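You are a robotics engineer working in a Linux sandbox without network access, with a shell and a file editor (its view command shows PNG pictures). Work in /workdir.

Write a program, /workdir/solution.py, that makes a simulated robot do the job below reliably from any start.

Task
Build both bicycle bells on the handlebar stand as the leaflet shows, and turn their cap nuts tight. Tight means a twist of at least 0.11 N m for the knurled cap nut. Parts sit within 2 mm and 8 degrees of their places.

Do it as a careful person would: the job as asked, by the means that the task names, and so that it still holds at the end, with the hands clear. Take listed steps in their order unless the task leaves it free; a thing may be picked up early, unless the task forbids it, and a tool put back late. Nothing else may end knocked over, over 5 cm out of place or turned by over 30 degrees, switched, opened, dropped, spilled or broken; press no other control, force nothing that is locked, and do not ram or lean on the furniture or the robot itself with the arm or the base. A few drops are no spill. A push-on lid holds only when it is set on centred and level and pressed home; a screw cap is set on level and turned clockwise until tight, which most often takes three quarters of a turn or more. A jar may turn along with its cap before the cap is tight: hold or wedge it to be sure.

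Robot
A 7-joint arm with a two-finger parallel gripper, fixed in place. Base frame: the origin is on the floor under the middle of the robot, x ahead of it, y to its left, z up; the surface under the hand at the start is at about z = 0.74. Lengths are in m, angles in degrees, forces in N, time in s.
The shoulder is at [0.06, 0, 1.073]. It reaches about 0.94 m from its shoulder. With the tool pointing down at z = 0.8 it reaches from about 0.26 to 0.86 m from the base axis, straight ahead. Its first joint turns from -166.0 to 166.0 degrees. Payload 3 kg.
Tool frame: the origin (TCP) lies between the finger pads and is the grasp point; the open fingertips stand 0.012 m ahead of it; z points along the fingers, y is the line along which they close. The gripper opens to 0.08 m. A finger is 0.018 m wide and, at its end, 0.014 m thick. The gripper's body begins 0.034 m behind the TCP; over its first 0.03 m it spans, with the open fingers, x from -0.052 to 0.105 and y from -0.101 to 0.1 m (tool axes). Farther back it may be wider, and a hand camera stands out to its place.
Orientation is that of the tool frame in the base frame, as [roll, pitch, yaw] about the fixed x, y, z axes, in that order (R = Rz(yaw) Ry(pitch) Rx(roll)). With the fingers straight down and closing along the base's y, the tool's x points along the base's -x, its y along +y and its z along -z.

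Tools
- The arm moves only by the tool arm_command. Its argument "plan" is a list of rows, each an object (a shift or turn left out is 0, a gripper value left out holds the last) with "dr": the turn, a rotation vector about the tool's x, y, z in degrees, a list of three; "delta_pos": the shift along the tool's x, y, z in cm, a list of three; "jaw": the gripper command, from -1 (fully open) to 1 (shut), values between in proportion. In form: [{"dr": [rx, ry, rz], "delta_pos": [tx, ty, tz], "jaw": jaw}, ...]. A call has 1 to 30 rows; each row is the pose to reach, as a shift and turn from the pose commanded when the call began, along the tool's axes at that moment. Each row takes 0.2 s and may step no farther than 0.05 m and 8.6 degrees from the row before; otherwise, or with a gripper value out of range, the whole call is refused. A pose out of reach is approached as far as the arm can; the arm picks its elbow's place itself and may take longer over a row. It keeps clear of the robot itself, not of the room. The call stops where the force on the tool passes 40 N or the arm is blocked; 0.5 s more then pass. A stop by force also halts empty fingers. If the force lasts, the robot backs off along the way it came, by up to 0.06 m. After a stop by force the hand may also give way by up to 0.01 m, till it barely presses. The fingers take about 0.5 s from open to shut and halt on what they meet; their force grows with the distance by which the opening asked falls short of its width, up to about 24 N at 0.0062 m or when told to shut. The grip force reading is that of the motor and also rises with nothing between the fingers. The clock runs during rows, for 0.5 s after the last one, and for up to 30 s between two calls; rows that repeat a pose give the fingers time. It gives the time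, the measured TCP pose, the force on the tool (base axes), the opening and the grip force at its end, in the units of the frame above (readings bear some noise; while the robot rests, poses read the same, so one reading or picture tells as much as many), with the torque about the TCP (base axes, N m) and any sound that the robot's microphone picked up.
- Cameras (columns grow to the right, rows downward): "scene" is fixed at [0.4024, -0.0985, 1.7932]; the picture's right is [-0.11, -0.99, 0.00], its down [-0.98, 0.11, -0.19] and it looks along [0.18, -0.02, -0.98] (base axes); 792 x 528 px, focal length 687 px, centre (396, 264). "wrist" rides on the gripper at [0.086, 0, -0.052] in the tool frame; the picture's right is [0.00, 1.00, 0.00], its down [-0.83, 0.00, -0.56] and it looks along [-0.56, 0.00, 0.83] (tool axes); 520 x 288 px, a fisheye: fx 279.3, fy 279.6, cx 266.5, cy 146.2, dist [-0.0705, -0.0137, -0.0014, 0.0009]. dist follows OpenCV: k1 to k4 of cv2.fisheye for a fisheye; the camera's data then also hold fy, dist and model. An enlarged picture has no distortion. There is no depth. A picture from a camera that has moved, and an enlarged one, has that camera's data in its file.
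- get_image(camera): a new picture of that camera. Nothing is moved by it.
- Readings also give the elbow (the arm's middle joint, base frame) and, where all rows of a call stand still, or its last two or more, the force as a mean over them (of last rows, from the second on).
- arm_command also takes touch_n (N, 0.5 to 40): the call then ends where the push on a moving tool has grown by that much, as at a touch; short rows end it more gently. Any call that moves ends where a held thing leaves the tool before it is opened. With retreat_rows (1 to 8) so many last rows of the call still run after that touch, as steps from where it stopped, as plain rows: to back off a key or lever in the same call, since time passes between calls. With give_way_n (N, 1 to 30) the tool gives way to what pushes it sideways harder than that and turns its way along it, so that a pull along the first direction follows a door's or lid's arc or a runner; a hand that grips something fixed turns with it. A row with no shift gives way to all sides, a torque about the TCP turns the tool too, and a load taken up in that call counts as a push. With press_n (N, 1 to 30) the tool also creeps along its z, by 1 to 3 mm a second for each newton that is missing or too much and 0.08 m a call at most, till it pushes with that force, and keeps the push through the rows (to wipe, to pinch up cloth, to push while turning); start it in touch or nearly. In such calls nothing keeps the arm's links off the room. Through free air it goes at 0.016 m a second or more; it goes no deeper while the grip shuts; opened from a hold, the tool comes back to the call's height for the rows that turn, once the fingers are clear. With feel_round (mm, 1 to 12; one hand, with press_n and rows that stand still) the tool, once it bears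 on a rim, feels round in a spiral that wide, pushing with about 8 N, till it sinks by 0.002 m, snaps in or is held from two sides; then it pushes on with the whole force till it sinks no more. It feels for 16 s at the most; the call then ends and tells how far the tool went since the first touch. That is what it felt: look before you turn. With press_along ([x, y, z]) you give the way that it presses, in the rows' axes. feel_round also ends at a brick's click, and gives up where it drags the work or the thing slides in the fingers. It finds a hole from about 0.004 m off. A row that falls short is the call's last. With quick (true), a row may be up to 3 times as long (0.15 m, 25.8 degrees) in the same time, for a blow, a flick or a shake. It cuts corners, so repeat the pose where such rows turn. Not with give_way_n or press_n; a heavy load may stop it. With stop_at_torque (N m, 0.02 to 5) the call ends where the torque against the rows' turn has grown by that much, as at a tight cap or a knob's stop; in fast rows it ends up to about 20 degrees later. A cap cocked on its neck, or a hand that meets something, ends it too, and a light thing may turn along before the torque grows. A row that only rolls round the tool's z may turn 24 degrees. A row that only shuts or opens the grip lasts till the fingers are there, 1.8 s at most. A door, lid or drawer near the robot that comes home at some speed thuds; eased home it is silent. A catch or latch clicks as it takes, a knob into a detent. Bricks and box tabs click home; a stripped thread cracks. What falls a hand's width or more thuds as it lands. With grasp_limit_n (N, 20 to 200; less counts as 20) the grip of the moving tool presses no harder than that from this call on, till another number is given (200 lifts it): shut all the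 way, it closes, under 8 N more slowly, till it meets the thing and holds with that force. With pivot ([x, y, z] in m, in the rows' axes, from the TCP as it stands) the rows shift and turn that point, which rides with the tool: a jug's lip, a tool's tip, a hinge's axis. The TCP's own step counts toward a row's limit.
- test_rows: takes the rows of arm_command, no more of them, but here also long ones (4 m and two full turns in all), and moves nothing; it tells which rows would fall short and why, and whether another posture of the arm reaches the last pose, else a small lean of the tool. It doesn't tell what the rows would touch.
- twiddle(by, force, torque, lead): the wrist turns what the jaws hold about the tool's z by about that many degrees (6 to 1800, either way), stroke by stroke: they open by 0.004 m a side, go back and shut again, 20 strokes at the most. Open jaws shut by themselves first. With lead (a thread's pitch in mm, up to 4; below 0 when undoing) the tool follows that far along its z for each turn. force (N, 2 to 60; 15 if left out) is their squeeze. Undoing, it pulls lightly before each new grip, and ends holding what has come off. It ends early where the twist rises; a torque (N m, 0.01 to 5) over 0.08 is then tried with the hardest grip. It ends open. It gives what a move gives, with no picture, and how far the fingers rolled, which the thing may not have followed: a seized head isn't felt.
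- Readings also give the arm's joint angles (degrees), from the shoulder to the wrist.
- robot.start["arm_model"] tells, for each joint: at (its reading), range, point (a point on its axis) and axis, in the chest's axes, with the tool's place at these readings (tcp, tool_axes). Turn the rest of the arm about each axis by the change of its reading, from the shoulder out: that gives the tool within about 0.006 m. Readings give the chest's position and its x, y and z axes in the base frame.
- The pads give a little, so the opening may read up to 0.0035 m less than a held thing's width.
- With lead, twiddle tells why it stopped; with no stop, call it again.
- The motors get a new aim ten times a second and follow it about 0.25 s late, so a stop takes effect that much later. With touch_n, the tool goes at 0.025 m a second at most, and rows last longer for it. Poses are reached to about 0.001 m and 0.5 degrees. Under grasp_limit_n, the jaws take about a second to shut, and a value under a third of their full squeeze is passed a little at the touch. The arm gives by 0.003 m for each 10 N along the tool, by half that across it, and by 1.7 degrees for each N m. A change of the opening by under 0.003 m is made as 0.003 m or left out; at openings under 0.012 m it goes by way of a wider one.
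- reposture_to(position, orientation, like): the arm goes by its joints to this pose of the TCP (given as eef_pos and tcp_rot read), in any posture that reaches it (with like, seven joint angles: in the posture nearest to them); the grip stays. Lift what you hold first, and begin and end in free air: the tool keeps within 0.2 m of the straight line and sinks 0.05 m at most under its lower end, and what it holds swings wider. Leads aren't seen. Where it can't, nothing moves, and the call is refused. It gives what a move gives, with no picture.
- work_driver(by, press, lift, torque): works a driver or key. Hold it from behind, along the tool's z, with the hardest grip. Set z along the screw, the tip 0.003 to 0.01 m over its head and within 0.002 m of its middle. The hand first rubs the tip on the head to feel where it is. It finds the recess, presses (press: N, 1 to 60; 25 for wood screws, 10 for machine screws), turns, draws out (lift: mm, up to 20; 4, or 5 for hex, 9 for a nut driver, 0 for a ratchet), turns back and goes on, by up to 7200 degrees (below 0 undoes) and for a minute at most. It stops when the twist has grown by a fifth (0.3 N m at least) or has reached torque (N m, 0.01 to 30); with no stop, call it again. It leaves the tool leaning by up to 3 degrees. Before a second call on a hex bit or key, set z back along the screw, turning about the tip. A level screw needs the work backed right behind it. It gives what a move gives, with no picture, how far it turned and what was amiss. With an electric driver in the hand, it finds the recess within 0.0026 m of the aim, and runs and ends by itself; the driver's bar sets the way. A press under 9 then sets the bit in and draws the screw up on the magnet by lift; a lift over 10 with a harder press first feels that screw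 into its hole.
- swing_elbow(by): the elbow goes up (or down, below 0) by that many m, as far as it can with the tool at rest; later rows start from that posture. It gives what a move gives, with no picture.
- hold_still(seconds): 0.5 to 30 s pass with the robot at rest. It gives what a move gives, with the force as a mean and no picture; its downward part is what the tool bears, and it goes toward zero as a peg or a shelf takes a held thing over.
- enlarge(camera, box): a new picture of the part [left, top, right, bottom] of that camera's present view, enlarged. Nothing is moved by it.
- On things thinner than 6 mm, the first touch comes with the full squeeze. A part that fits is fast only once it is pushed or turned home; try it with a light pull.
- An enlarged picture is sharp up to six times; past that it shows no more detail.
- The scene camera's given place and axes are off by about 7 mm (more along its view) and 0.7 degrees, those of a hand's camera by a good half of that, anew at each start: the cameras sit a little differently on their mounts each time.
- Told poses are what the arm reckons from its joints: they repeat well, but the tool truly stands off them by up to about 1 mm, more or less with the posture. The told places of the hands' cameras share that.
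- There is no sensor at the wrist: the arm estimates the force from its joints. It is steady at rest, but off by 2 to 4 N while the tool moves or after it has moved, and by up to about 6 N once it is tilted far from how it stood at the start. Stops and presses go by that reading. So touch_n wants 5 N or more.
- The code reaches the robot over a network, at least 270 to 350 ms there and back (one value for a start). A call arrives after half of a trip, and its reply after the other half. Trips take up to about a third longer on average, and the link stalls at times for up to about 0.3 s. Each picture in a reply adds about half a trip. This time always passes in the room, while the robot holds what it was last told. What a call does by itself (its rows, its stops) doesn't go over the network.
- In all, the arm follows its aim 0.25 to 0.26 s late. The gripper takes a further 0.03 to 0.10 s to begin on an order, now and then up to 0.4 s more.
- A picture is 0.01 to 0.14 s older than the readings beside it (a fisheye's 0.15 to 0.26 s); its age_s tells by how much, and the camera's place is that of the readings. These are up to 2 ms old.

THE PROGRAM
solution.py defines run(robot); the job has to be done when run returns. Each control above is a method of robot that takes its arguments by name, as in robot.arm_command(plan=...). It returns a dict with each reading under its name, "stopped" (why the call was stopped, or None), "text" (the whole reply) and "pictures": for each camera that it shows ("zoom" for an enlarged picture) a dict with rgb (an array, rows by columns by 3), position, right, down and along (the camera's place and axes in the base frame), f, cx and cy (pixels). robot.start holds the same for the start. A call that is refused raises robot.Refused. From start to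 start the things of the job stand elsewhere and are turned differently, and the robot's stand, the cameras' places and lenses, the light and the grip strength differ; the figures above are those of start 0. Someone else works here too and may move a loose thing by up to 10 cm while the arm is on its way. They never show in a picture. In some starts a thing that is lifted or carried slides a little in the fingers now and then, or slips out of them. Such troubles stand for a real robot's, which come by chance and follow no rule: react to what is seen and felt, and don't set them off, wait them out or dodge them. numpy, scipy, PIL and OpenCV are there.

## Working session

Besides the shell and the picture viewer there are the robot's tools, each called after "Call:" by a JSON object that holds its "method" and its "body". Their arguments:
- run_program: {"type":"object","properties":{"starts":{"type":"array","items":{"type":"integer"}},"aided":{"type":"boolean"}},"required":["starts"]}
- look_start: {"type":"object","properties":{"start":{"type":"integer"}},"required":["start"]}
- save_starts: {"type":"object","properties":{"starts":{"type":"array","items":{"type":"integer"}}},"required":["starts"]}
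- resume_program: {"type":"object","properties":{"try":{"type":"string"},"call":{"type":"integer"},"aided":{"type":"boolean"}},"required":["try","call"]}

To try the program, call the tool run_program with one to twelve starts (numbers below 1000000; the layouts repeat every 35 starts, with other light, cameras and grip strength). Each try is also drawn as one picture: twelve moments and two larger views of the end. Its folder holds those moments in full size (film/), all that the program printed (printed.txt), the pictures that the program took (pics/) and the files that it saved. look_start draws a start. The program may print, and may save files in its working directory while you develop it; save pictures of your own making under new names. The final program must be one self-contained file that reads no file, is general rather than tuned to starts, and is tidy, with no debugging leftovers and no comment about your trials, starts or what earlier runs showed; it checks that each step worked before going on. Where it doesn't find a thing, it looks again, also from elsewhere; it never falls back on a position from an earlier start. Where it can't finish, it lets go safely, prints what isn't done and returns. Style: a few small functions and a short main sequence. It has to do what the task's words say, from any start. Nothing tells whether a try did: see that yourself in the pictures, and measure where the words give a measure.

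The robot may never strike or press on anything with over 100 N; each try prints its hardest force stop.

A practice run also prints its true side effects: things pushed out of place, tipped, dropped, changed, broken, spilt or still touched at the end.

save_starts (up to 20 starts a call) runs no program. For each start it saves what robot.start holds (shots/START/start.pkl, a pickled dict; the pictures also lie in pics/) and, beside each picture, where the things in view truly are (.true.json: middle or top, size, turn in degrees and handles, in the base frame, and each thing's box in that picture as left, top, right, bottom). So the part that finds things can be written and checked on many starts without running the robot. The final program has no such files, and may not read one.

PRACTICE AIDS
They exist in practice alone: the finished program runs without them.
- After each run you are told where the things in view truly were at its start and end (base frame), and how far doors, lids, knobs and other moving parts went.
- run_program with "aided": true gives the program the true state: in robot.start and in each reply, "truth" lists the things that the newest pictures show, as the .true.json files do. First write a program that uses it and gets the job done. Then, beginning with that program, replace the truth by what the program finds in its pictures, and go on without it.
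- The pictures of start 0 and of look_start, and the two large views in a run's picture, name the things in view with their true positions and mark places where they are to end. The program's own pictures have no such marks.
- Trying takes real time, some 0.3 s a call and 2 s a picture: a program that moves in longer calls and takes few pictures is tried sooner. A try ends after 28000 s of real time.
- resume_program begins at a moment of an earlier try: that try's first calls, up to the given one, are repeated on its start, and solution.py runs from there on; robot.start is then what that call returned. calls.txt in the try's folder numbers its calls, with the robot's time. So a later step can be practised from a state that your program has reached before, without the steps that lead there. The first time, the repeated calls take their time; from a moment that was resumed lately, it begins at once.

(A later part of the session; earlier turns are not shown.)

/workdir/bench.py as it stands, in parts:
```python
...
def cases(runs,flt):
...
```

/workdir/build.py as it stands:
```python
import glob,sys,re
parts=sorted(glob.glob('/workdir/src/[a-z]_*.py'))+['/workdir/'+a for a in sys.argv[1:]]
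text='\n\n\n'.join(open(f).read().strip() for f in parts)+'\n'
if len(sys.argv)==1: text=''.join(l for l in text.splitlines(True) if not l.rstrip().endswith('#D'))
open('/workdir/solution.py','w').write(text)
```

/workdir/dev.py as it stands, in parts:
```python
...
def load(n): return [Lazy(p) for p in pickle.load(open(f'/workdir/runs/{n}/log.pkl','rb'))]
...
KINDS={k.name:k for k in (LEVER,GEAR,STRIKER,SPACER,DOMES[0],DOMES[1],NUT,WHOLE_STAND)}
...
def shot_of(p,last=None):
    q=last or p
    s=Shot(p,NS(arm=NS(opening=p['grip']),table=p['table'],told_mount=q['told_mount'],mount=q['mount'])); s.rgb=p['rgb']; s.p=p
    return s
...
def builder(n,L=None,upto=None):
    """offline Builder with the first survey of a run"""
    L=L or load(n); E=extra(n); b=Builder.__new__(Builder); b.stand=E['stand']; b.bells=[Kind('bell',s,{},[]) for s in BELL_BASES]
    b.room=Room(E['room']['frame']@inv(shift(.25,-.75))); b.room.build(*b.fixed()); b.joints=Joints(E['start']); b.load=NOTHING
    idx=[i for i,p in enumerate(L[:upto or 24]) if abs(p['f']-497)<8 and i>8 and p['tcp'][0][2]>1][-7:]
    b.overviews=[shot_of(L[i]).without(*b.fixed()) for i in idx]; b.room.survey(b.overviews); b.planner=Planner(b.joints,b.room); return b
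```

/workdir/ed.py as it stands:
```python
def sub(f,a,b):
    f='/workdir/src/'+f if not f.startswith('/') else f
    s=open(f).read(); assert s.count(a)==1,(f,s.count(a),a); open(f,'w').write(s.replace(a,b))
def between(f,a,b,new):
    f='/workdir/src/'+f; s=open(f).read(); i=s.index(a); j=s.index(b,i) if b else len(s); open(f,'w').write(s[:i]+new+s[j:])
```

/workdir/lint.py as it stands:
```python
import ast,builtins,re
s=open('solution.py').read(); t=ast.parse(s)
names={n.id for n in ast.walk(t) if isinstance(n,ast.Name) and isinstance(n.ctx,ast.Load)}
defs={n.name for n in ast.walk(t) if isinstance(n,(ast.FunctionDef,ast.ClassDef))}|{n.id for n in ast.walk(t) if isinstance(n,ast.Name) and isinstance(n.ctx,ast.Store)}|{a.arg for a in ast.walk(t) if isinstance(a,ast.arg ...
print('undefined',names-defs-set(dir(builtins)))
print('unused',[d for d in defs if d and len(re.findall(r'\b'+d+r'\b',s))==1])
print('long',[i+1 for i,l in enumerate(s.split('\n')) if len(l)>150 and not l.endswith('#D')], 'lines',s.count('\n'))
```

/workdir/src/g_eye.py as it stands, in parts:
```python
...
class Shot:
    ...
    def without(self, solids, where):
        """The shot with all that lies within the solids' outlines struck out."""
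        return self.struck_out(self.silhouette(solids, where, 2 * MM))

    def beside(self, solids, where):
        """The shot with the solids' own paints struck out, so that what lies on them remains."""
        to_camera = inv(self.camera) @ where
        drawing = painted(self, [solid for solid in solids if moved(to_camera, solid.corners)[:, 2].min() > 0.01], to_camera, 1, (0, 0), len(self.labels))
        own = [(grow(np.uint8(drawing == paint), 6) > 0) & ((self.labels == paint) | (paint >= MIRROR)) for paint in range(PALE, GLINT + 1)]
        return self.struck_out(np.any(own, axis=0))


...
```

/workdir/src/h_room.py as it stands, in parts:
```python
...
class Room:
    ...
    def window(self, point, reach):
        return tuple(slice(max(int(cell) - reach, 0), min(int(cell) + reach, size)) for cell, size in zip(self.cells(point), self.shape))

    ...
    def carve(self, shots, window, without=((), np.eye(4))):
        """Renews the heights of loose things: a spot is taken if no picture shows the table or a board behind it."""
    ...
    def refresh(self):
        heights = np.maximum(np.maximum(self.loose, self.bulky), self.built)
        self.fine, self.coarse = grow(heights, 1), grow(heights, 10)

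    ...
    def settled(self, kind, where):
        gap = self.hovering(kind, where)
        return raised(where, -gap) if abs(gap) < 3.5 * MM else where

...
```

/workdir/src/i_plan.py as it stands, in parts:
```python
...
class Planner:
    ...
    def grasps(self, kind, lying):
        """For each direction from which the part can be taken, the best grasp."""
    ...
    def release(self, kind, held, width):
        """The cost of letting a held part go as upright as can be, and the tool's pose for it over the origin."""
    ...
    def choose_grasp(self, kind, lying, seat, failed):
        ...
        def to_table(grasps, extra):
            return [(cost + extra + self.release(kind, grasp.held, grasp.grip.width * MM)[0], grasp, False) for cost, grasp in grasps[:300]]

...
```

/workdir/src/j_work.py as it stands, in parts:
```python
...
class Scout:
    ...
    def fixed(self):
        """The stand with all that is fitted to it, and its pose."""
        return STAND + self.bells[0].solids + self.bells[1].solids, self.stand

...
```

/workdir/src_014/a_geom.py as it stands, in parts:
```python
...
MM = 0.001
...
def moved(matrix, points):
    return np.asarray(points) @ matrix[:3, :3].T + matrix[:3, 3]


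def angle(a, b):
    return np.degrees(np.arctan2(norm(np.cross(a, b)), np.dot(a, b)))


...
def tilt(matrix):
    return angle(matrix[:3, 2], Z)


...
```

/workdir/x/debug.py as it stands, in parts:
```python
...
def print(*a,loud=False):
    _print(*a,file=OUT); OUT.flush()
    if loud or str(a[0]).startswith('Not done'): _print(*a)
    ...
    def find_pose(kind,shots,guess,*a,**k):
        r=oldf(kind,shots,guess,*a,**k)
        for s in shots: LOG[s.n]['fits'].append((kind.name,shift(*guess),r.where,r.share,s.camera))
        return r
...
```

```bash
cd /workdir && export OMP_NUM_THREADS=1 OPENBLAS_NUM_THREADS=1 && python - <<'E'
from ed import *
sub('i_plan.py','for cost, grasp in grasps[:300]]','for cost, grasp in grasps]')
E
python t3.py 014_start28:133 2>&1 | tail; grep -n "examine cap nut" runs/014_start28/trace.txt runs/014_start21/trace.txt | head -20
```

```text
014_start28 133 cap nut tilt 164 cost 26.3 own 0.3 crowd 0.0 False  w 15 lean 8 pitch 172 ytilt 3 release tilt 120 3.0s
runs/014_start28/trace.txt:153: 726 #110 examine cap nut [0.823 0.161 0.75 ] share 0.36 agree 0.69 tilt 53 [0.823 0.161 0.748]
runs/014_start28/trace.txt:160: 756 #114 examine cap nut [0.637 0.061 0.751] share 0.36 agree 0.64 tilt 3 [0.633 0.061 0.748]
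runs/014_start28/trace.txt:170: 798 #120 examine cap nut [0.575 0.268 0.747] share 0.30 agree 0.76 tilt 81 [0.572 0.265 0.749]
runs/014_start28/trace.txt:177: 842 #124 examine cap nut [0.575 0.267 0.751] share 0.61 agree 0.76 tilt 1 [0.579 0.263 0.745]
runs/014_start28/trace.txt:194:1064 #131 examine cap nut [0.829 0.163 0.75 ] share 0.09 agree -0.15 tilt 59 [0.841 0.15  0.807]
runs/014_start28/trace.txt:195:1074 #133 examine cap nut [0.747 0.373 0.75 ] share 0.50 agree 0.77 tilt 18 [0.743 0.377 0.749]
runs/014_start28/trace.txt:202:1120 #137 examine cap nut [0.575 0.268 0.748] share 0.51 agree 0.79 tilt 2 [0.575 0.267 0.75 ]
runs/014_start28/trace.txt:210:1152 #141 examine cap nut [0.576 0.268 0.748] share 0.51 agree 0.81 tilt 1 [0.575 0.267 0.749]
runs/014_start28/trace.txt:218:1187 #145 examine cap nut [0.575 0.267 0.749] share 0.51 agree 0.80 tilt 0 [0.574 0.267 0.749]
runs/014_start28/trace.txt:226:1221 #149 examine cap nut [0.575 0.268 0.749] share 0.51 agree 0.81 tilt 1 [0.574 0.267 0.749]
runs/014_start28/trace.txt:250:1325 #159 examine cap nut [0.575 0.269 0.749] share 0.52 agree 0.80 tilt 1 [0.575 0.268 0.749]
runs/014_start28/trace.txt:258:1364 #163 examine cap nut [0.576 0.268 0.748] share 0.49 agree 0.78 tilt 1 [0.575 0.267 0.749]
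runs/014_start28/trace.txt:266:1402 #167 examine cap nut [0.575 0.267 0.748] share 0.52 agree 0.82 tilt 0 [0.574 0.266 0.749]
runs/014_start28/trace.txt:276:1455 #173 examine cap nut [0.575 0.268 0.749] share 0.52 agree 0.79 tilt 1 [0.574 0.267 0.749]
runs/014_start28/trace.txt:284:1488 #177 examine cap nut [0.575 0.268 0.748] share 0.50 agree 0.80 tilt 1 [0.574 0.267 0.749]
runs/014_start28/trace.txt:292:1521 #181 examine cap nut [0.576 0.267 0.749] share 0.51 agree 0.82 tilt 1 [0.574 0.267 0.749]
runs/014_start28/trace.txt:300:1554 #185 examine cap nut [0.575 0.267 0.749] share 0.51 agree 0.79 tilt 1 [0.573 0.266 0.749]
runs/014_start28/trace.txt:308:1598 #189 examine cap nut [0.575 0.268 0.749] share 0.53 agree 0.82 tilt 0 [0.574 0.267 0.749]
runs/014_start28/trace.txt:316:1631 #193 examine cap nut [0.575 0.268 0.748] share 0.51 agree 0.80 tilt 1 [0.574 0.267 0.749]
```

```bash
cd /workdir && export OMP_NUM_THREADS=1 OPENBLAS_NUM_THREADS=1 && cat > t6.py <<'E'
from bench import *
r,ids=sys.argv[1].split(':'); L=load(r); b=builder(r,L); room=b.room
for c in cases([r],'.'):
    if str(c[1])!=ids: continue
    shots=[shot_of(L[j]) for j in (c[1]-1,c[1])]; k=KINDS[c[2]]
    f=find_pose(k,[s.beside(*b.fixed()) for s in shots],c[3],room,[b.fixed()])
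    room.carve([s.without(*b.fixed()) for s in shots],room.window(c[3],75),(k.solids,f.where)); room.refresh()
    ly=room.settled(k,f.where); print(moved(ly,k.middle),moved(ly,k.corners)[:,2].min()-room.foot[2])
    G=b.planner.grasps(k,ly); best={}
    for g in G:
        p=round(angle(g.held[:3,2],-Z)); sg=np.sign(g.held[0,2]); rc,rt=b.planner.release(k,g.held,g.grip.width*MM)
        key=(sg*p)
        if key not in best or g.cost+rc<best[key][0]: best[key]=(g.cost+rc,g.cost,rc,tilt(rt@g.held),180-tilt(g.tool),moved(g.held,np.array(g.grip.centre)*MM)/MM)
    for key in sorted(best): print(key,np.round(best[key][:5],1),best[key][5].round(1))
E
python t6.py 014_start28:133
```

```text
[0.743 0.378 0.746] 0.0
-180.0 [ 19.6   0.3  19.3 127.5  15.8] [-4.  0.  7.]
-176.0 [ 19.9   0.4  19.5 130.   19.8] [-4. -0.  8.]
-172.0 [ 19.8   0.3  19.5 136.    7.8] [4. 0. 7.]
-168.0 [ 19.6   0.2  19.4 133.5   4.1] [2. 0. 7.]
-164.0 [ 19.5   0.2  19.3 129.5   1.7] [2. 0. 7.]
-160.0 [ 19.4   0.3  19.1 125.5   4.6] [ 2. -0.  8.]
-156.0 [ 19.4   0.5  18.9 121.5   9.1] [-0.  0.  9.]
-152.0 [ 19.6   0.6  19.  117.5  13.8] [-4.  0.  9.]
-148.0 [ 21.8   3.   18.8 115.   18.6] [-5.5 -0.  10. ]
-144.0 [ 43.   24.3  18.8 117.   21.5] [-7.  0. 10.]
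-140.0 [ 57.2  40.1  17.  104.   24.7] [-7.  0. 10.]
164.0 [ 47.2  27.7  19.4 132.5  31.6] [ 7.  0. 11.]
168.0 [ 30.2  11.3  19.  117.    5.7] [0. 0. 9.]
172.0 [ 19.3   0.3  19.  119.5   8.2] [-2. -0.  8.]
176.0 [ 19.5   0.3  19.2 123.5  11.8] [-4.  0.  7.]
180.0 [ 19.8   0.5  19.3 126.   15.8] [-5.5 -0.   8. ]
```

View /workdir/v/m.png

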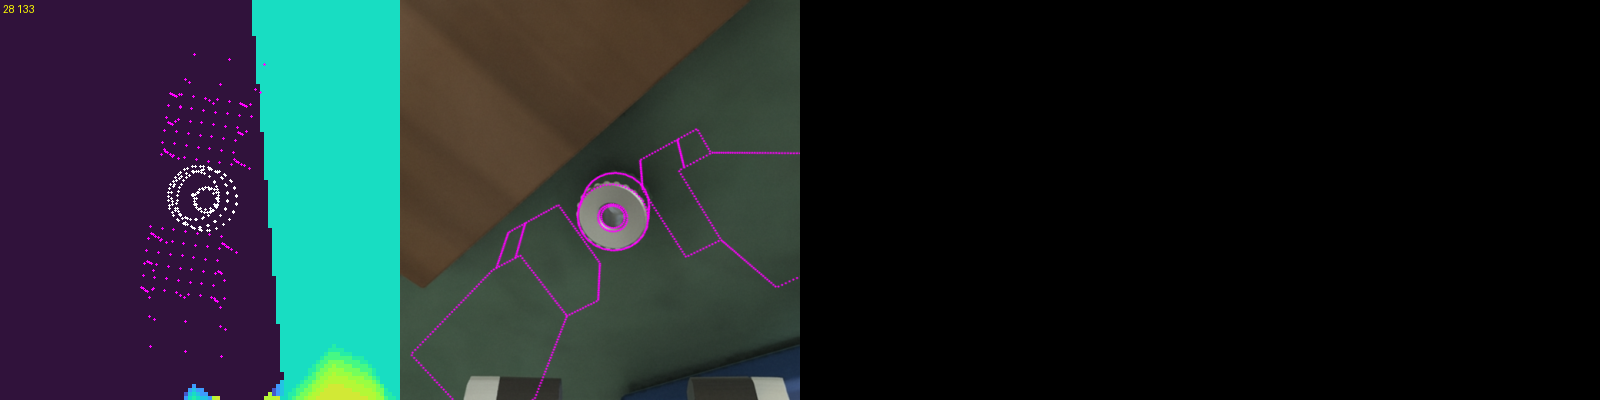

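```bash
cd /workdir && export OMP_NUM_THREADS=1 OPENBLAS_NUM_THREADS=1 && python t6.py 014_start28:137; python t3.py 014_start28:137,141
```

```text
[0.575 0.267 0.746] 0.0
-180.0 [ 19.8   0.2  19.6 129.    0.9] [-0. -0.  7.]
-176.0 [ 19.8   0.2  19.6 133.    3.1] [-2. -0.  6.]
-172.0 [ 19.9   0.2  19.7 137.5   7.1] [ 0. -0.  7.]
-168.0 [ 19.7   0.3  19.4 133.5  11.3] [0. 0. 8.]
-164.0 [ 19.5   0.3  19.3 129.5  15.2] [0. 0. 8.]
-160.0 [ 19.5   0.3  19.2 125.5  19.2] [-2.  0.  8.]
-156.0 [ 19.6   0.4  19.3 127.5  23.1] [-4.  0.  8.]
-152.0 [ 19.5   0.4  19.1 125.   27.2] [-4.  0.  8.]
-148.0 [ 19.3   0.4  19.  121.   32.8] [-4. -0.  8.]
-144.0 [ 19.2   0.4  18.8 114.   35.2] [-4.  0.  8.]
-140.0 [ 17.2   1.   16.2 104.   39.1] [-2.  0. 10.]
-136.0 [ 15.1   0.4  14.7 100.   43.1] [-4. -0.  8.]
-132.0 [12.9  0.4 12.5 96.  47.1] [-4. -0.  8.]
-128.0 [11.1  0.5 10.6 93.5 52.5] [-4.  0.  9.]
-124.0 [15.6  4.8 10.8 94.  55.4] [-7. -0.  9.]
-120.0 [31.1 20.9 10.2 85.5 60. ] [-7. -0. 11.]
136.0 [50.  38.8 11.2 94.  43.5] [ 7. -0. 11.]
140.0 [26.3 14.8 11.5 93.5 39.5] [ 7.  0. 11.]
144.0 [12.5  0.6 11.9 93.  35.6] [ 5.5 -0.   9. ]
148.0 [13.1  0.4 12.8 95.5 32.6] [4. 0. 8.]
152.0 [15.4  0.4 15.  99.5 28.6] [4. 0. 8.]
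156.0 [ 17.6   0.4  17.2 103.5  24.6] [4. 0. 8.]
160.0 [ 19.1   0.3  18.9 106.   19.4] [ 2. -0.  8.]
164.0 [ 19.1   0.3  18.9 113.   15.2] [ 0. -0.  8.]
168.0 [ 19.3   0.3  19.1 117.   11.3] [0. 0. 8.]
172.0 [ 19.5   0.2  19.3 121.    7.1] [-0.  0.  7.]
176.0 [ 19.7   0.2  19.5 125.    4.9] [-0. -0.  7.]
180.0 [ 19.7   0.2  19.5 129.    0.9] [-2.  0.  6.]
014_start28 137 cap nut tilt 179 cost 18.1 own 0.5 crowd 0.0 False  w 15 lean 52 pitch 128 ytilt 1 release tilt 94 3.8s
014_start28 141 cap nut tilt 179 cost 18.1 own 0.4 crowd 0.0 False  w 15 lean 51 pitch 128 ytilt 1 release tilt 94 3.7s
```

```bash
cd /workdir && python build.py x/debug.py && python lint.py | tail -20
```

```text
undefined set()
unused []
long [701, 1143, 1461, 1467, 1487, 1503] lines 1503
```

Call:
{"method": "run_program", "body": {"starts": [0,4,21,25,28,1,8,10,24,34]}}

```text
start 0: the program ran to its end; ended at 1378 s after 485 calls; force stops 0; side effects: none; picture: runs/015_start0/film.png
truly, at the start (base frame, m): bell stand middle [0.659, -0.195, 0.791], turned 31.0 degrees; thumb lever middle [0.695, -0.027, 0.758], turned 46.0 degrees; bell gear middle [0.525, 0.073, 0.744], turned -17.0 degrees; bell striker middle [0.58, -0.024, 0.755], turned 24.0 degrees; bell spacer middle [0.487, 0.009, 0.744], turned 173.0 degrees; red bell dome middle [0.679, -0.403, 0.76], turned -107.0 degrees; thumb lever middle [0.628, 0.175, 0.746], turned -5.0 degrees; bell gear middle [0.631, 0.076, 0.754], turned 162.0 degrees; bell striker middle [0.578, 0.119, 0.755], turned 169.0 degrees; bell spacer middle [0.722, 0.145, 0.744], turned -27.0 degrees; brass bell dome middle [0.659, -0.55, 0.76], turned -161.0 degrees; knurled cap nut middle [0.634, -0.481, 0.756], turned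 170.0 degrees; knurled cap nut middle [0.596, -0.537, 0.756], turned 179.0 degrees; bell works board middle [0.62, 0.05, 0.748], turned -90.0 degrees; orange t-shirt middle [0.779, 0.27, 0.772], its own corners (two of the hem, then the upper outer ends) [[0.764, 0.355, 0.742], [0.783, 0.278, 0.741], [0.681, 0.221, 0.741], [0.853, 0.326, 0.741]], the middle of its top edge [0.751, 0.18, 0.742], 21% lying open
truly, at the end (base frame, m): bell stand middle [0.659, -0.195, 0.791], turned 32.0 degrees; thumb lever middle [0.62, -0.244, 0.816], turned 88.0 degrees; red bell dome middle [0.612, -0.224, 0.825], turned 179.0 degrees; thumb lever middle [0.714, -0.187, 0.816], turned 89.0 degrees; brass bell dome middle [0.706, -0.166, 0.825], turned 67.0 degrees; knurled cap nut middle [0.612, -0.223, 0.842], turned 4.0 degrees; knurled cap nut middle [0.705, -0.166, 0.842], turned -163.0 degrees; bell leaflet middle [0.915, -0.189, 0.873], turned -89.0 degrees; bell works board middle [0.62, 0.05, 0.748], turned -90.0 degrees; dome board middle [0.614, -0.463, 0.745], turned -91.0 degrees
end t=1378 cpu 119 shots 142

start 4: the program ran to its end; ended at 1390 s after 517 calls; force stops 0; side effects: none; picture: runs/015_start4/film.png
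truly, at the start (base frame, m): bell stand middle [0.707, -0.037, 0.791], turned 32.0 degrees; thumb lever middle [0.72, 0.257, 0.758], turned 5.0 degrees; bell gear middle [0.714, 0.132, 0.754], turned -158.0 degrees; bell striker middle [0.719, 0.188, 0.755], turned -2.0 degrees; bell spacer middle [0.641, 0.225, 0.744], turned -177.0 degrees; red bell dome middle [0.696, -0.39, 0.758], turned -148.0 degrees; thumb lever middle [0.845, 0.183, 0.758], turned -33.0 degrees; bell gear middle [0.702, 0.288, 0.754], turned 103.0 degrees; bell striker middle [0.742, 0.088, 0.746], turned 13.0 degrees; bell spacer middle [0.777, 0.135, 0.754], turned -142.0 degrees; brass bell dome middle [0.755, -0.292, 0.761], turned 60.0 degrees; knurled cap nut middle [0.828, -0.379, 0.756], turned 129.0 degrees; knurled cap nut middle [0.834, -0.308, 0.756], turned 104.0 degrees
truly, at the end (base frame, m): bell stand middle [0.707, -0.037, 0.791], turned 32.0 degrees; thumb lever middle [0.762, -0.029, 0.816], turned 88.0 degrees; red bell dome middle [0.66, -0.066, 0.825], turned 134.0 degrees; thumb lever middle [0.668, -0.087, 0.816], turned 87.0 degrees; brass bell dome middle [0.753, -0.008, 0.825], turned 70.0 degrees; knurled cap nut middle [0.66, -0.066, 0.842], turned 64.0 degrees; knurled cap nut middle [0.753, -0.008, 0.842], turned -89.0 degrees; bell works board middle [0.764, 0.201, 0.748], turned -85.0 degrees; bell leaflet middle [1.051, -0.092, 0.873], turned -81.0 degrees; dome board middle [0.762, -0.314, 0.745], turned -94.0 degrees
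end t=1390 cpu 127 shots 152

start 21: the program ran to its end; ended at 1424 s after 472 calls; force stops 0; side effects: none; picture: runs/015_start21/film.png
truly, at the start (base frame, m): bell stand middle [0.559, 0.47, 0.791], turned -170.0 degrees; thumb lever middle [0.326, 0.72, 0.758], turned 163.0 degrees; bell gear middle [0.372, 0.667, 0.754], turned 141.0 degrees; bell striker middle [0.349, 0.628, 0.746], turned -43.0 degrees; bell spacer middle [0.323, 0.567, 0.744], turned 122.0 degrees; red bell dome middle [0.778, 0.39, 0.761], turned 28.0 degrees; thumb lever middle [0.395, 0.793, 0.76], turned 178.0 degrees; bell gear middle [0.447, 0.693, 0.755], turned 57.0 degrees; bell striker middle [0.45, 0.608, 0.755], turned 142.0 degrees; bell spacer middle [0.39, 0.712, 0.754], turned 26.0 degrees; brass bell dome middle [0.705, 0.323, 0.761], turned 133.0 degrees; knurled cap nut middle [0.807, 0.295, 0.756], turned -82.0 degrees; knurled cap nut middle [0.681, 0.398, 0.746], turned -144.0 degrees
truly, at the end (base frame, m): bell stand middle [0.559, 0.47, 0.791], turned -170.0 degrees; thumb lever middle [0.505, 0.483, 0.816], turned -114.0 degrees; red bell dome middle [0.613, 0.48, 0.825], turned -99.0 degrees; thumb lever middle [0.613, 0.502, 0.816], turned -112.0 degrees; brass bell dome middle [0.505, 0.461, 0.825], turned -20.0 degrees; knurled cap nut middle [0.613, 0.48, 0.842], turned 179.0 degrees; knurled cap nut middle [0.505, 0.461, 0.842], turned 105.0 degrees; bell works board middle [0.406, 0.689, 0.748], turned -38.0 degrees; dome board middle [0.757, 0.324, 0.745], turned -47.0 degrees; bell leaflet middle [0.75, 0.733, 0.873], turned -38.0 degrees
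end t=1424 cpu 107 shots 129

start 25: the program ran to its end; ended at 1317 s after 440 calls; force stops 0; side effects: none; picture: runs/015_start25/film.png
truly, at the start (base frame, m): bell stand middle [0.675, -0.063, 0.791], turned -62.0 degrees; thumb lever middle [0.58, 0.277, 0.754], turned -155.0 degrees; bell gear middle [0.538, 0.22, 0.744], turned 52.0 degrees; bell striker middle [0.584, 0.148, 0.746], turned -132.0 degrees; bell spacer middle [0.54, 0.132, 0.744], turned -66.0 degrees; red bell dome middle [0.714, -0.302, 0.761], turned 61.0 degrees; thumb lever middle [0.661, 0.259, 0.758], turned -134.0 degrees; bell gear middle [0.729, 0.202, 0.754], turned -48.0 degrees; bell striker middle [0.661, 0.081, 0.745], turned 18.0 degrees; bell spacer middle [0.708, 0.125, 0.754], turned 90.0 degrees; brass bell dome middle [0.631, -0.287, 0.761], turned -5.0 degrees; knurled cap nut middle [0.585, -0.389, 0.747], turned 168.0 degrees; knurled cap nut middle [0.586, -0.223, 0.746], turned 96.0 degrees; bell works board middle [0.67, 0.2, 0.748], turned -90.0 degrees
truly, at the end (base frame, m): bell stand middle [0.674, -0.062, 0.791], turned -62.0 degrees; thumb lever middle [0.627, -0.022, 0.816], turned -5.0 degrees; red bell dome middle [0.648, -0.014, 0.825], turned -37.0 degrees; thumb lever middle [0.679, -0.119, 0.816], turned -5.0 degrees; brass bell dome middle [0.701, -0.111, 0.825], turned -163.0 degrees; knurled cap nut middle [0.701, -0.111, 0.842], turned 62.0 degrees; knurled cap nut middle [0.648, -0.014, 0.842], turned -60.0 degrees; dome board middle [0.668, -0.302, 0.745], turned -94.0 degrees; bell leaflet middle [0.957, 0.021, 0.873], turned -88.0 degrees; bell works board middle [0.669, 0.202, 0.748], turned -91.0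 degrees
end t=1317 cpu 107 shots 125

start 28: the program ran to its end; ended at 1701 s after 605 calls; force stops 0; side effects: none; picture: runs/015_start28/film.png
truly, at the start (base frame, m): bell stand middle [0.625, 0.449, 0.791], turned 22.0 degrees; thumb lever middle [0.474, 0.517, 0.746], turned -135.0 degrees; bell gear middle [0.445, 0.594, 0.754], turned -152.0 degrees; bell striker middle [0.346, 0.53, 0.745], turned -139.0 degrees; bell spacer middle [0.365, 0.626, 0.754], turned -148.0 degrees; red bell dome middle [0.827, 0.342, 0.761], turned -1.0 degrees; thumb lever middle [0.402, 0.69, 0.758], turned 139.0 degrees; bell gear middle [0.457, 0.686, 0.754], turned 135.0 degrees; bell striker middle [0.488, 0.626, 0.755], turned -98.0 degrees; bell spacer middle [0.306, 0.664, 0.744], turned 153.0 degrees; brass bell dome middle [0.704, 0.318, 0.761], turned 168.0 degrees; knurled cap nut middle [0.742, 0.379, 0.747], turned 84.0 degrees; knurled cap nut middle [0.823, 0.163, 0.747], turned 38.0 degrees; bell works board middle [0.438, 0.651, 0.748], turned -45.0 degrees
truly, at the end (base frame, m): bell stand middle [0.624, 0.448, 0.791], turned 22.0 degrees; thumb lever middle [0.68, 0.447, 0.816], turned 79.0 degrees; red bell dome middle [0.573, 0.428, 0.825], turned -175.0 degrees; thumb lever middle [0.578, 0.405, 0.816], turned 77.0 degrees; brass bell dome middle [0.675, 0.469, 0.825], turned 131.0 degrees; knurled cap nut middle [0.675, 0.469, 0.842], turned -37.0 degrees; knurled cap nut middle [0.573, 0.428, 0.842], turned -74.0 degrees; bell leaflet middle [0.884, 0.61, 0.873], turned -51.0 degrees; dome board middle [0.79, 0.29, 0.745], turned -47.0 degrees; bell works board middle [0.438, 0.651, 0.748], turned -45.0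 degrees
end t=1701 cpu 135 shots 173

start 1: the program ran to its end; ended at 1652 s after 619 calls; force stops 0; side effects: none; picture: runs/015_start1/film.png
truly, at the start (base frame, m): bell stand middle [0.548, 0.417, 0.791], turned 30.0 degrees; thumb lever middle [0.55, 0.585, 0.746], turned 51.0 degrees; bell gear middle [0.37, 0.554, 0.754], turned 101.0 degrees; bell striker middle [0.306, 0.504, 0.745], turned 171.0 degrees; bell spacer middle [0.358, 0.602, 0.754], turned 52.0 degrees; red bell dome middle [0.753, 0.177, 0.761], turned -168.0 degrees; thumb lever middle [0.365, 0.662, 0.758], turned 22.0 degrees; bell gear middle [0.399, 0.618, 0.754], turned 4.0 degrees; bell striker middle [0.453, 0.619, 0.755], turned -135.0 degrees; bell spacer middle [0.342, 0.706, 0.744], turned 102.0 degrees; brass bell dome middle [0.859, 0.261, 0.758], turned -127.0 degrees; knurled cap nut middle [0.837, 0.189, 0.746], turned 48.0 degrees; knurled cap nut middle [0.786, 0.302, 0.756], turned 112.0 degrees; dome board middle [0.754, 0.259, 0.745], turned -47.0 degrees
truly, at the end (base frame, m): bell stand middle [0.548, 0.417, 0.791], turned 30.0 degrees; thumb lever middle [0.603, 0.424, 0.816], turned 86.0 degrees; red bell dome middle [0.5, 0.389, 0.825], turned 92.0 degrees; thumb lever middle [0.509, 0.369, 0.816], turned 88.0 degrees; brass bell dome middle [0.596, 0.445, 0.825], turned 94.0 degrees; knurled cap nut middle [0.595, 0.445, 0.842], turned -115.0 degrees; knurled cap nut middle [0.5, 0.389, 0.842], turned 106.0 degrees; bell leaflet middle [0.763, 0.645, 0.873], turned -47.0 degrees; dome board middle [0.754, 0.259, 0.745], turned -47.0 degrees; bell works board middle [0.403, 0.615, 0.748], turned -45.0 degrees
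end t=1652 cpu 149 shots 177

start 8: the program ran to its end; ended at 1364 s after 488 calls; force stops 0; side effects: none; picture: runs/015_start8/film.png
truly, at the start (base frame, m): bell stand middle [0.52, 0.463, 0.791], turned -133.0 degrees; thumb lever middle [0.437, 0.587, 0.758], turned -86.0 degrees; bell gear middle [0.324, 0.58, 0.754], turned 171.0 degrees; bell striker middle [0.351, 0.537, 0.755], turned -159.0 degrees; bell spacer middle [0.219, 0.554, 0.744], turned -21.0 degrees; red bell dome middle [0.693, 0.3, 0.761], turned 136.0 degrees; thumb lever middle [0.349, 0.701, 0.758], turned 124.0 degrees; bell gear middle [0.374, 0.602, 0.754], turned 138.0 degrees; bell striker middle [0.294, 0.66, 0.755], turned -91.0 degrees; bell spacer middle [0.211, 0.643, 0.744], turned 23.0 degrees; brass bell dome middle [0.641, 0.245, 0.761], turned 136.0 degrees; knurled cap nut middle [0.7, 0.214, 0.756], turned -126.0 degrees; knurled cap nut middle [0.737, 0.17, 0.747], turned 46.0 degrees
truly, at the end (base frame, m): bell stand middle [0.519, 0.463, 0.791], turned -133.0 degrees; thumb lever middle [0.543, 0.522, 0.816], turned -77.0 degrees; red bell dome middle [0.556, 0.504, 0.825], turned 136.0 degrees; thumb lever middle [0.468, 0.441, 0.816], turned -77.0 degrees; brass bell dome middle [0.482, 0.423, 0.825], turned -124.0 degrees; knurled cap nut middle [0.556, 0.504, 0.842], turned 73.0 degrees; knurled cap nut middle [0.482, 0.423, 0.842], turned -141.0 degrees; bell works board middle [0.334, 0.617, 0.748], turned -46.0 degrees; bell leaflet middle [0.699, 0.66, 0.873], turned -42.0 degrees; dome board middle [0.693, 0.25, 0.745], turned -43.0 degrees
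end t=1364 cpu 114 shots 144

start 10: the program ran to its end; ended at 1431 s after 524 calls; force stops 0; side effects: none; picture: runs/015_start10/film.png
truly, at the start (base frame, m): bell stand middle [0.62, 0.312, 0.791], turned 74.0 degrees; thumb lever middle [0.435, 0.454, 0.754], turned -137.0 degrees; bell gear middle [0.3, 0.495, 0.744], turned 68.0 degrees; bell striker middle [0.349, 0.468, 0.745], turned -91.0 degrees; bell spacer middle [0.377, 0.511, 0.744], turned 5.0 degrees; red bell dome middle [0.801, 0.271, 0.761], turned 135.0 degrees; thumb lever middle [0.359, 0.665, 0.754], turned 131.0 degrees; bell gear middle [0.439, 0.65, 0.754], turned -150.0 degrees; bell striker middle [0.563, 0.594, 0.745], turned -39.0 degrees; bell spacer middle [0.356, 0.615, 0.754], turned 141.0 degrees; brass bell dome middle [0.784, 0.144, 0.761], turned -23.0 degrees; knurled cap nut middle [0.888, 0.148, 0.747], turned 61.0 degrees; knurled cap nut middle [0.862, 0.247, 0.756], turned -41.0 degrees
truly, at the end (base frame, m): bell stand middle [0.619, 0.312, 0.791], turned 75.0 degrees; thumb lever middle [0.654, 0.356, 0.816], turned 132.0 degrees; red bell dome middle [0.604, 0.259, 0.825], turned 121.0 degrees; thumb lever middle [0.625, 0.25, 0.816], turned 131.0 degrees; brass bell dome middle [0.633, 0.365, 0.825], turned 158.0 degrees; knurled cap nut middle [0.604, 0.259, 0.842], turned -43.0 degrees; knurled cap nut middle [0.634, 0.365, 0.842], turned 31.0 degrees; dome board middle [0.799, 0.219, 0.745], turned -45.0 degrees; bell leaflet middle [0.746, 0.667, 0.873], turned -42.0 degrees; bell works board middle [0.438, 0.58, 0.748], turned -45.0 degrees
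end t=1431 cpu 113 shots 147

start 24: the program ran to its end; ended at 1301 s after 441 calls; force stops 0; side effects: none; picture: runs/015_start24/film.png
truly, at the start (base frame, m): bell stand middle [0.578, 0.473, 0.791], turned 65.0 degrees; thumb lever middle [0.293, 0.662, 0.758], turned 108.0 degrees; bell gear middle [0.322, 0.485, 0.744], turned 43.0 degrees; bell striker middle [0.321, 0.582, 0.746], turned 140.0 degrees; bell spacer middle [0.299, 0.549, 0.744], turned -14.0 degrees; red bell dome middle [0.791, 0.3, 0.761], turned -132.0 degrees; thumb lever middle [0.354, 0.638, 0.758], turned 60.0 degrees; bell gear middle [0.422, 0.623, 0.754], turned 74.0 degrees; bell striker middle [0.508, 0.569, 0.745], turned -133.0 degrees; bell spacer middle [0.448, 0.571, 0.754], turned -76.0 degrees; brass bell dome middle [0.671, 0.27, 0.759], turned -110.0 degrees; knurled cap nut middle [0.885, 0.222, 0.746], turned 86.0 degrees; knurled cap nut middle [0.781, 0.166, 0.756], turned 30.0 degrees
truly, at the end (base frame, m): bell stand middle [0.578, 0.473, 0.791], turned 65.0 degrees; thumb lever middle [0.573, 0.411, 0.816], turned 121.0 degrees; red bell dome middle [0.555, 0.424, 0.825], turned 96.0 degrees; thumb lever middle [0.62, 0.511, 0.816], turned 122.0 degrees; brass bell dome middle [0.601, 0.523, 0.825], turned -62.0 degrees; knurled cap nut middle [0.601, 0.523, 0.842], turned 76.0 degrees; knurled cap nut middle [0.554, 0.424, 0.842], turned 63.0 degrees; bell leaflet middle [0.878, 0.558, 0.873], turned -45.0 degrees; bell works board middle [0.403, 0.615, 0.748], turned -45.0 degrees; dome board middle [0.769, 0.248, 0.745], turned -41.0 degrees
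end t=1301 cpu 98 shots 121

start 34: the program ran to its end; ended at 1363 s after 489 calls; force stops 0; side effects: none; picture: runs/015_start34/film.png
truly, at the start (base frame, m): bell stand middle [0.685, -0.047, 0.791], turned -161.0 degrees; thumb lever middle [0.659, 0.343, 0.758], turned -26.0 degrees; bell gear middle [0.595, 0.204, 0.744], turned -32.0 degrees; bell striker middle [0.666, 0.2, 0.755], turned 145.0 degrees; bell spacer middle [0.699, 0.278, 0.754], turned 111.0 degrees; red bell dome middle [0.773, -0.319, 0.759], turned 93.0 degrees; thumb lever middle [0.793, 0.232, 0.754], turned -177.0 degrees; bell gear middle [0.74, 0.14, 0.744], turned -177.0 degrees; bell striker middle [0.655, 0.138, 0.746], turned 177.0 degrees; bell spacer middle [0.78, 0.331, 0.754], turned -86.0 degrees; brass bell dome middle [0.692, -0.254, 0.761], turned -10.0 degrees; knurled cap nut middle [0.645, -0.311, 0.756], turned 135.0 degrees; knurled cap nut middle [0.78, -0.15, 0.746], turned -42.0 degrees; dome board middle [0.711, -0.252, 0.745], turned -94.0 degrees
truly, at the end (base frame, m): bell stand middle [0.685, -0.047, 0.791], turned -161.0 degrees; thumb lever middle [0.733, -0.006, 0.816], turned -104.0 degrees; red bell dome middle [0.737, -0.029, 0.825], turned 124.0 degrees; thumb lever middle [0.629, -0.043, 0.816], turned -104.0 degrees; brass bell dome middle [0.633, -0.065, 0.825], turned -69.0 degrees; knurled cap nut middle [0.737, -0.029, 0.842], turned -167.0 degrees; knurled cap nut middle [0.633, -0.065, 0.842], turned -79.0 degrees; dome board middle [0.711, -0.254, 0.745], turned -94.0 degrees; bell leaflet middle [1.002, -0.035, 0.873], turned -82.0 degrees; bell works board middle [0.72, 0.25, 0.748], turned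 -90.0 degrees
end t=1363 cpu 115 shots 136
```

```bash
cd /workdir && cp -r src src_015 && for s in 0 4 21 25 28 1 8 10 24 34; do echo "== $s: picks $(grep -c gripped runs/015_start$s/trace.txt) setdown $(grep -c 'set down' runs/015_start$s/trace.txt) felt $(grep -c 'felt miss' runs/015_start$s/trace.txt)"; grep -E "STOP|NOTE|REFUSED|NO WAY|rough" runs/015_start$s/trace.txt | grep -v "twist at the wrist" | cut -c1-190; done
```

```text
== 0: picks 17 setdown 5 felt 3
  STOP t=269 the held thing left the tool; the commanded pose is now the measured one
 305 #47  grasp cost 26.0 own 4.9 False w 22 lean 48 pitch 132 rough
  STOP t=334 the held thing left the tool; the commanded pose is now the measured one
  STOP t=395 stopped in row 3: the held thing left the tool; the commanded pose is now the measured one
  NOTE t=395 heard: thud
  REFUSED it found no way there; nothing moved [  32.2    7.4    1.9  157.5 -145.4   38.6  -11.2] [  31.   41.    0.   94.  -16.   77. -201.]
  STOP t=519 stopped in row 3: it sank and bears again, or is held from two sides; the commanded pose is now the measured one
  STOP t=851 stopped in row 3: it sank and bears again, or is held from two sides; the commanded pose is now the measured one
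  STOP t=912 stopped in row 3: it sank and bears again, or is held from two sides; the commanded pose is now the measured one
== 4: picks 21 setdown 6 felt 3
 114 #25  grasp cost 11.2 own 1.1 False w 17 lean 12 pitch 12 rough
  STOP t=270 stopped in row 6: the held thing left the tool; the commanded pose is now the measured one
  NOTE t=270 heard: thud
  STOP t=326 the held thing left the tool; the commanded pose is now the measured one
  NOTE t=326 heard: thud
  STOP t=450 stopped in row 3: it sank and bears again, or is held from two sides; the commanded pose is now the measured one
  STOP t=782 stopped in row 3: it sank and bears again, or is held from two sides; the commanded pose is now the measured one
  STOP t=839 stopped in row 3: it sank and bears again, or is held from two sides; the commanded pose is now the measured one
  STOP t=873 stopped in row 6: the held thing left the tool; the commanded pose is now the measured one
== 21: picks 18 setdown 6 felt 6
  72 #18  grasp cost 14.4 own 2.1 False w 14 lean 36 pitch 68 rough
  STOP t=151 stopped in row 3: it sank and bears again, or is held from two sides; the commanded pose is now the measured one
  STOP t=298 stopped in row 3: it sank and bears again, or is held from two sides; the commanded pose is now the measured one
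  STOP t=364 stopped in row 3: it sank and bears again, or is held from two sides; the commanded pose is now the measured one
  STOP t=632 stopped in row 3: it sank and bears again, or is held from two sides; the commanded pose is now the measured one
  STOP t=697 stopped in row 3: it sank and bears again, or is held from two sides; the commanded pose is now the measured one
  STOP t=1244 stopped in row 3: it sank and bears again, or is held from two sides; the commanded pose is now the measured one
== 25: picks 18 setdown 6 felt 4
  STOP t=213 stopped in row 3: it sank and bears again, or is held from two sides; the commanded pose is now the measured one
  STOP t=336 stopped in row 3: it sank and bears again, or is held from two sides; the commanded pose is now the measured one
  STOP t=484 stopped in row 3: it sank and bears again, or is held from two sides; the commanded pose is now the measured one
  STOP t=647 stopped in row 3: it sank and bears again, or is held from two sides; the commanded pose is now the measured one
== 28: picks 21 setdown 8 felt 6
  STOP t=114 stopped in row 3: it sank and bears again, or is held from two sides; the commanded pose is now the measured one
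  STOP t=245 stopped in row 3: it sank and bears again, or is held from two sides; the commanded pose is now the measured one
  STOP t=304 stopped in row 3: it sank and bears again, or is held from two sides; the commanded pose is now the measured one
  STOP t=536 stopped in row 4: the held thing left the tool; the commanded pose is now the measured one
  STOP t=768 stopped in row 3: it sank and bears again, or is held from two sides; the commanded pose is now the measured one
  STOP t=831 stopped in row 3: it sank and bears again, or is held from two sides; the commanded pose is now the measured one
  STOP t=1243 stopped in row 4: the held thing left the tool; the commanded pose is now the measured one
  STOP t=1347 the held thing left the tool; the commanded pose is now the measured one
== 1: picks 23 setdown 8 felt 4
  STOP t=116 stopped in row 3: it sank and bears again, or is held from two sides; the commanded pose is now the measured one
  STOP t=448 stopped in row 3: it sank and bears again, or is held from two sides; the commanded pose is now the measured one
  STOP t=656 stopped in row 3: it sank and bears again, or is held from two sides; the commanded pose is now the measured one
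  STOP t=713 stopped in row 3: it sank and bears again, or is held from two sides; the commanded pose is now the measured one
  STOP t=1070 the held thing left the tool; the commanded pose is now the measured one
  NOTE t=1070 heard: thud
  STOP t=1253 stopped in row 6: the held thing left the tool; the commanded pose is now the measured one
  NOTE t=1253 heard: thud
  STOP t=1309 stopped in row 5: the held thing left the tool; the commanded pose is now the measured one
== 8: picks 19 setdown 5 felt 5
  STOP t=98 stopped in row 3: it sank and bears again, or is held from two sides; the commanded pose is now the measured one
  STOP t=198 stopped in row 3: it sank and bears again, or is held from two sides; the commanded pose is now the measured one
  STOP t=294 the held thing left the tool; the commanded pose is now the measured one
  NOTE t=294 heard: thud
  STOP t=466 stopped in row 3: it sank and bears again, or is held from two sides; the commanded pose is now the measured one
  STOP t=502 stopped in row 9: the held thing left the tool; the commanded pose is now the measured one
 512 #80  grasp cost 19.0 own 6.3 False w 16 lean 48 pitch 46 rough
  STOP t=535 stopped in row 3: the held thing left the tool; the commanded pose is now the measured one
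  STOP t=743 stopped in row 3: it sank and bears again, or is held from two sides; the commanded pose is now the measured one
  STOP t=800 stopped in row 3: it sank and bears again, or is held from two sides; the commanded pose is now the measured one
== 10: picks 17 setdown 5 felt 5
  STOP t=113 stopped in row 3: it sank and bears again, or is held from two sides; the commanded pose is now the measured one
  STOP t=165 stopped in row 3: it sank and bears again, or is held from two sides; the commanded pose is now the measured one
  STOP t=353 stopped in row 3: it sank and bears again, or is held from two sides; the commanded pose is now the measured one
  STOP t=516 stopped in row 3: it sank and bears again, or is held from two sides; the commanded pose is now the measured one
  STOP t=826 stopped in row 3: it sank and bears again, or is held from two sides; the commanded pose is now the measured one
  STOP t=1134 the held thing left the tool; the commanded pose is now the measured one
== 24: picks 16 setdown 4 felt 3
  STOP t=232 stopped in row 3: it sank and bears again, or is held from two sides; the commanded pose is now the measured one
  STOP t=667 stopped in row 3: it sank and bears again, or is held from two sides; the commanded pose is now the measured one
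  STOP t=726 stopped in row 3: it sank and bears again, or is held from two sides; the commanded pose is now the measured one
== 34: picks 18 setdown 5 felt 4
 131 #27  grasp cost 15.1 own 3.0 False w 58 lean 27 pitch 62 rough
  STOP t=368 stopped in row 3: it sank and bears again, or is held from two sides; the commanded pose is now the measured one
  STOP t=466 stopped in row 3: it sank and bears again, or is held from two sides; the commanded pose is now the measured one
  STOP t=591 stopped in row 3: it sank and bears again, or is held from two sides; the commanded pose is now the measured one
  STOP t=654 stopped in row 3: it sank and bears again, or is held from two sides; the commanded pose is now the measured one
  STOP t=1102 the held thing left the tool; the commanded pose is now the measured one
  NOTE t=1102 heard: thud
```

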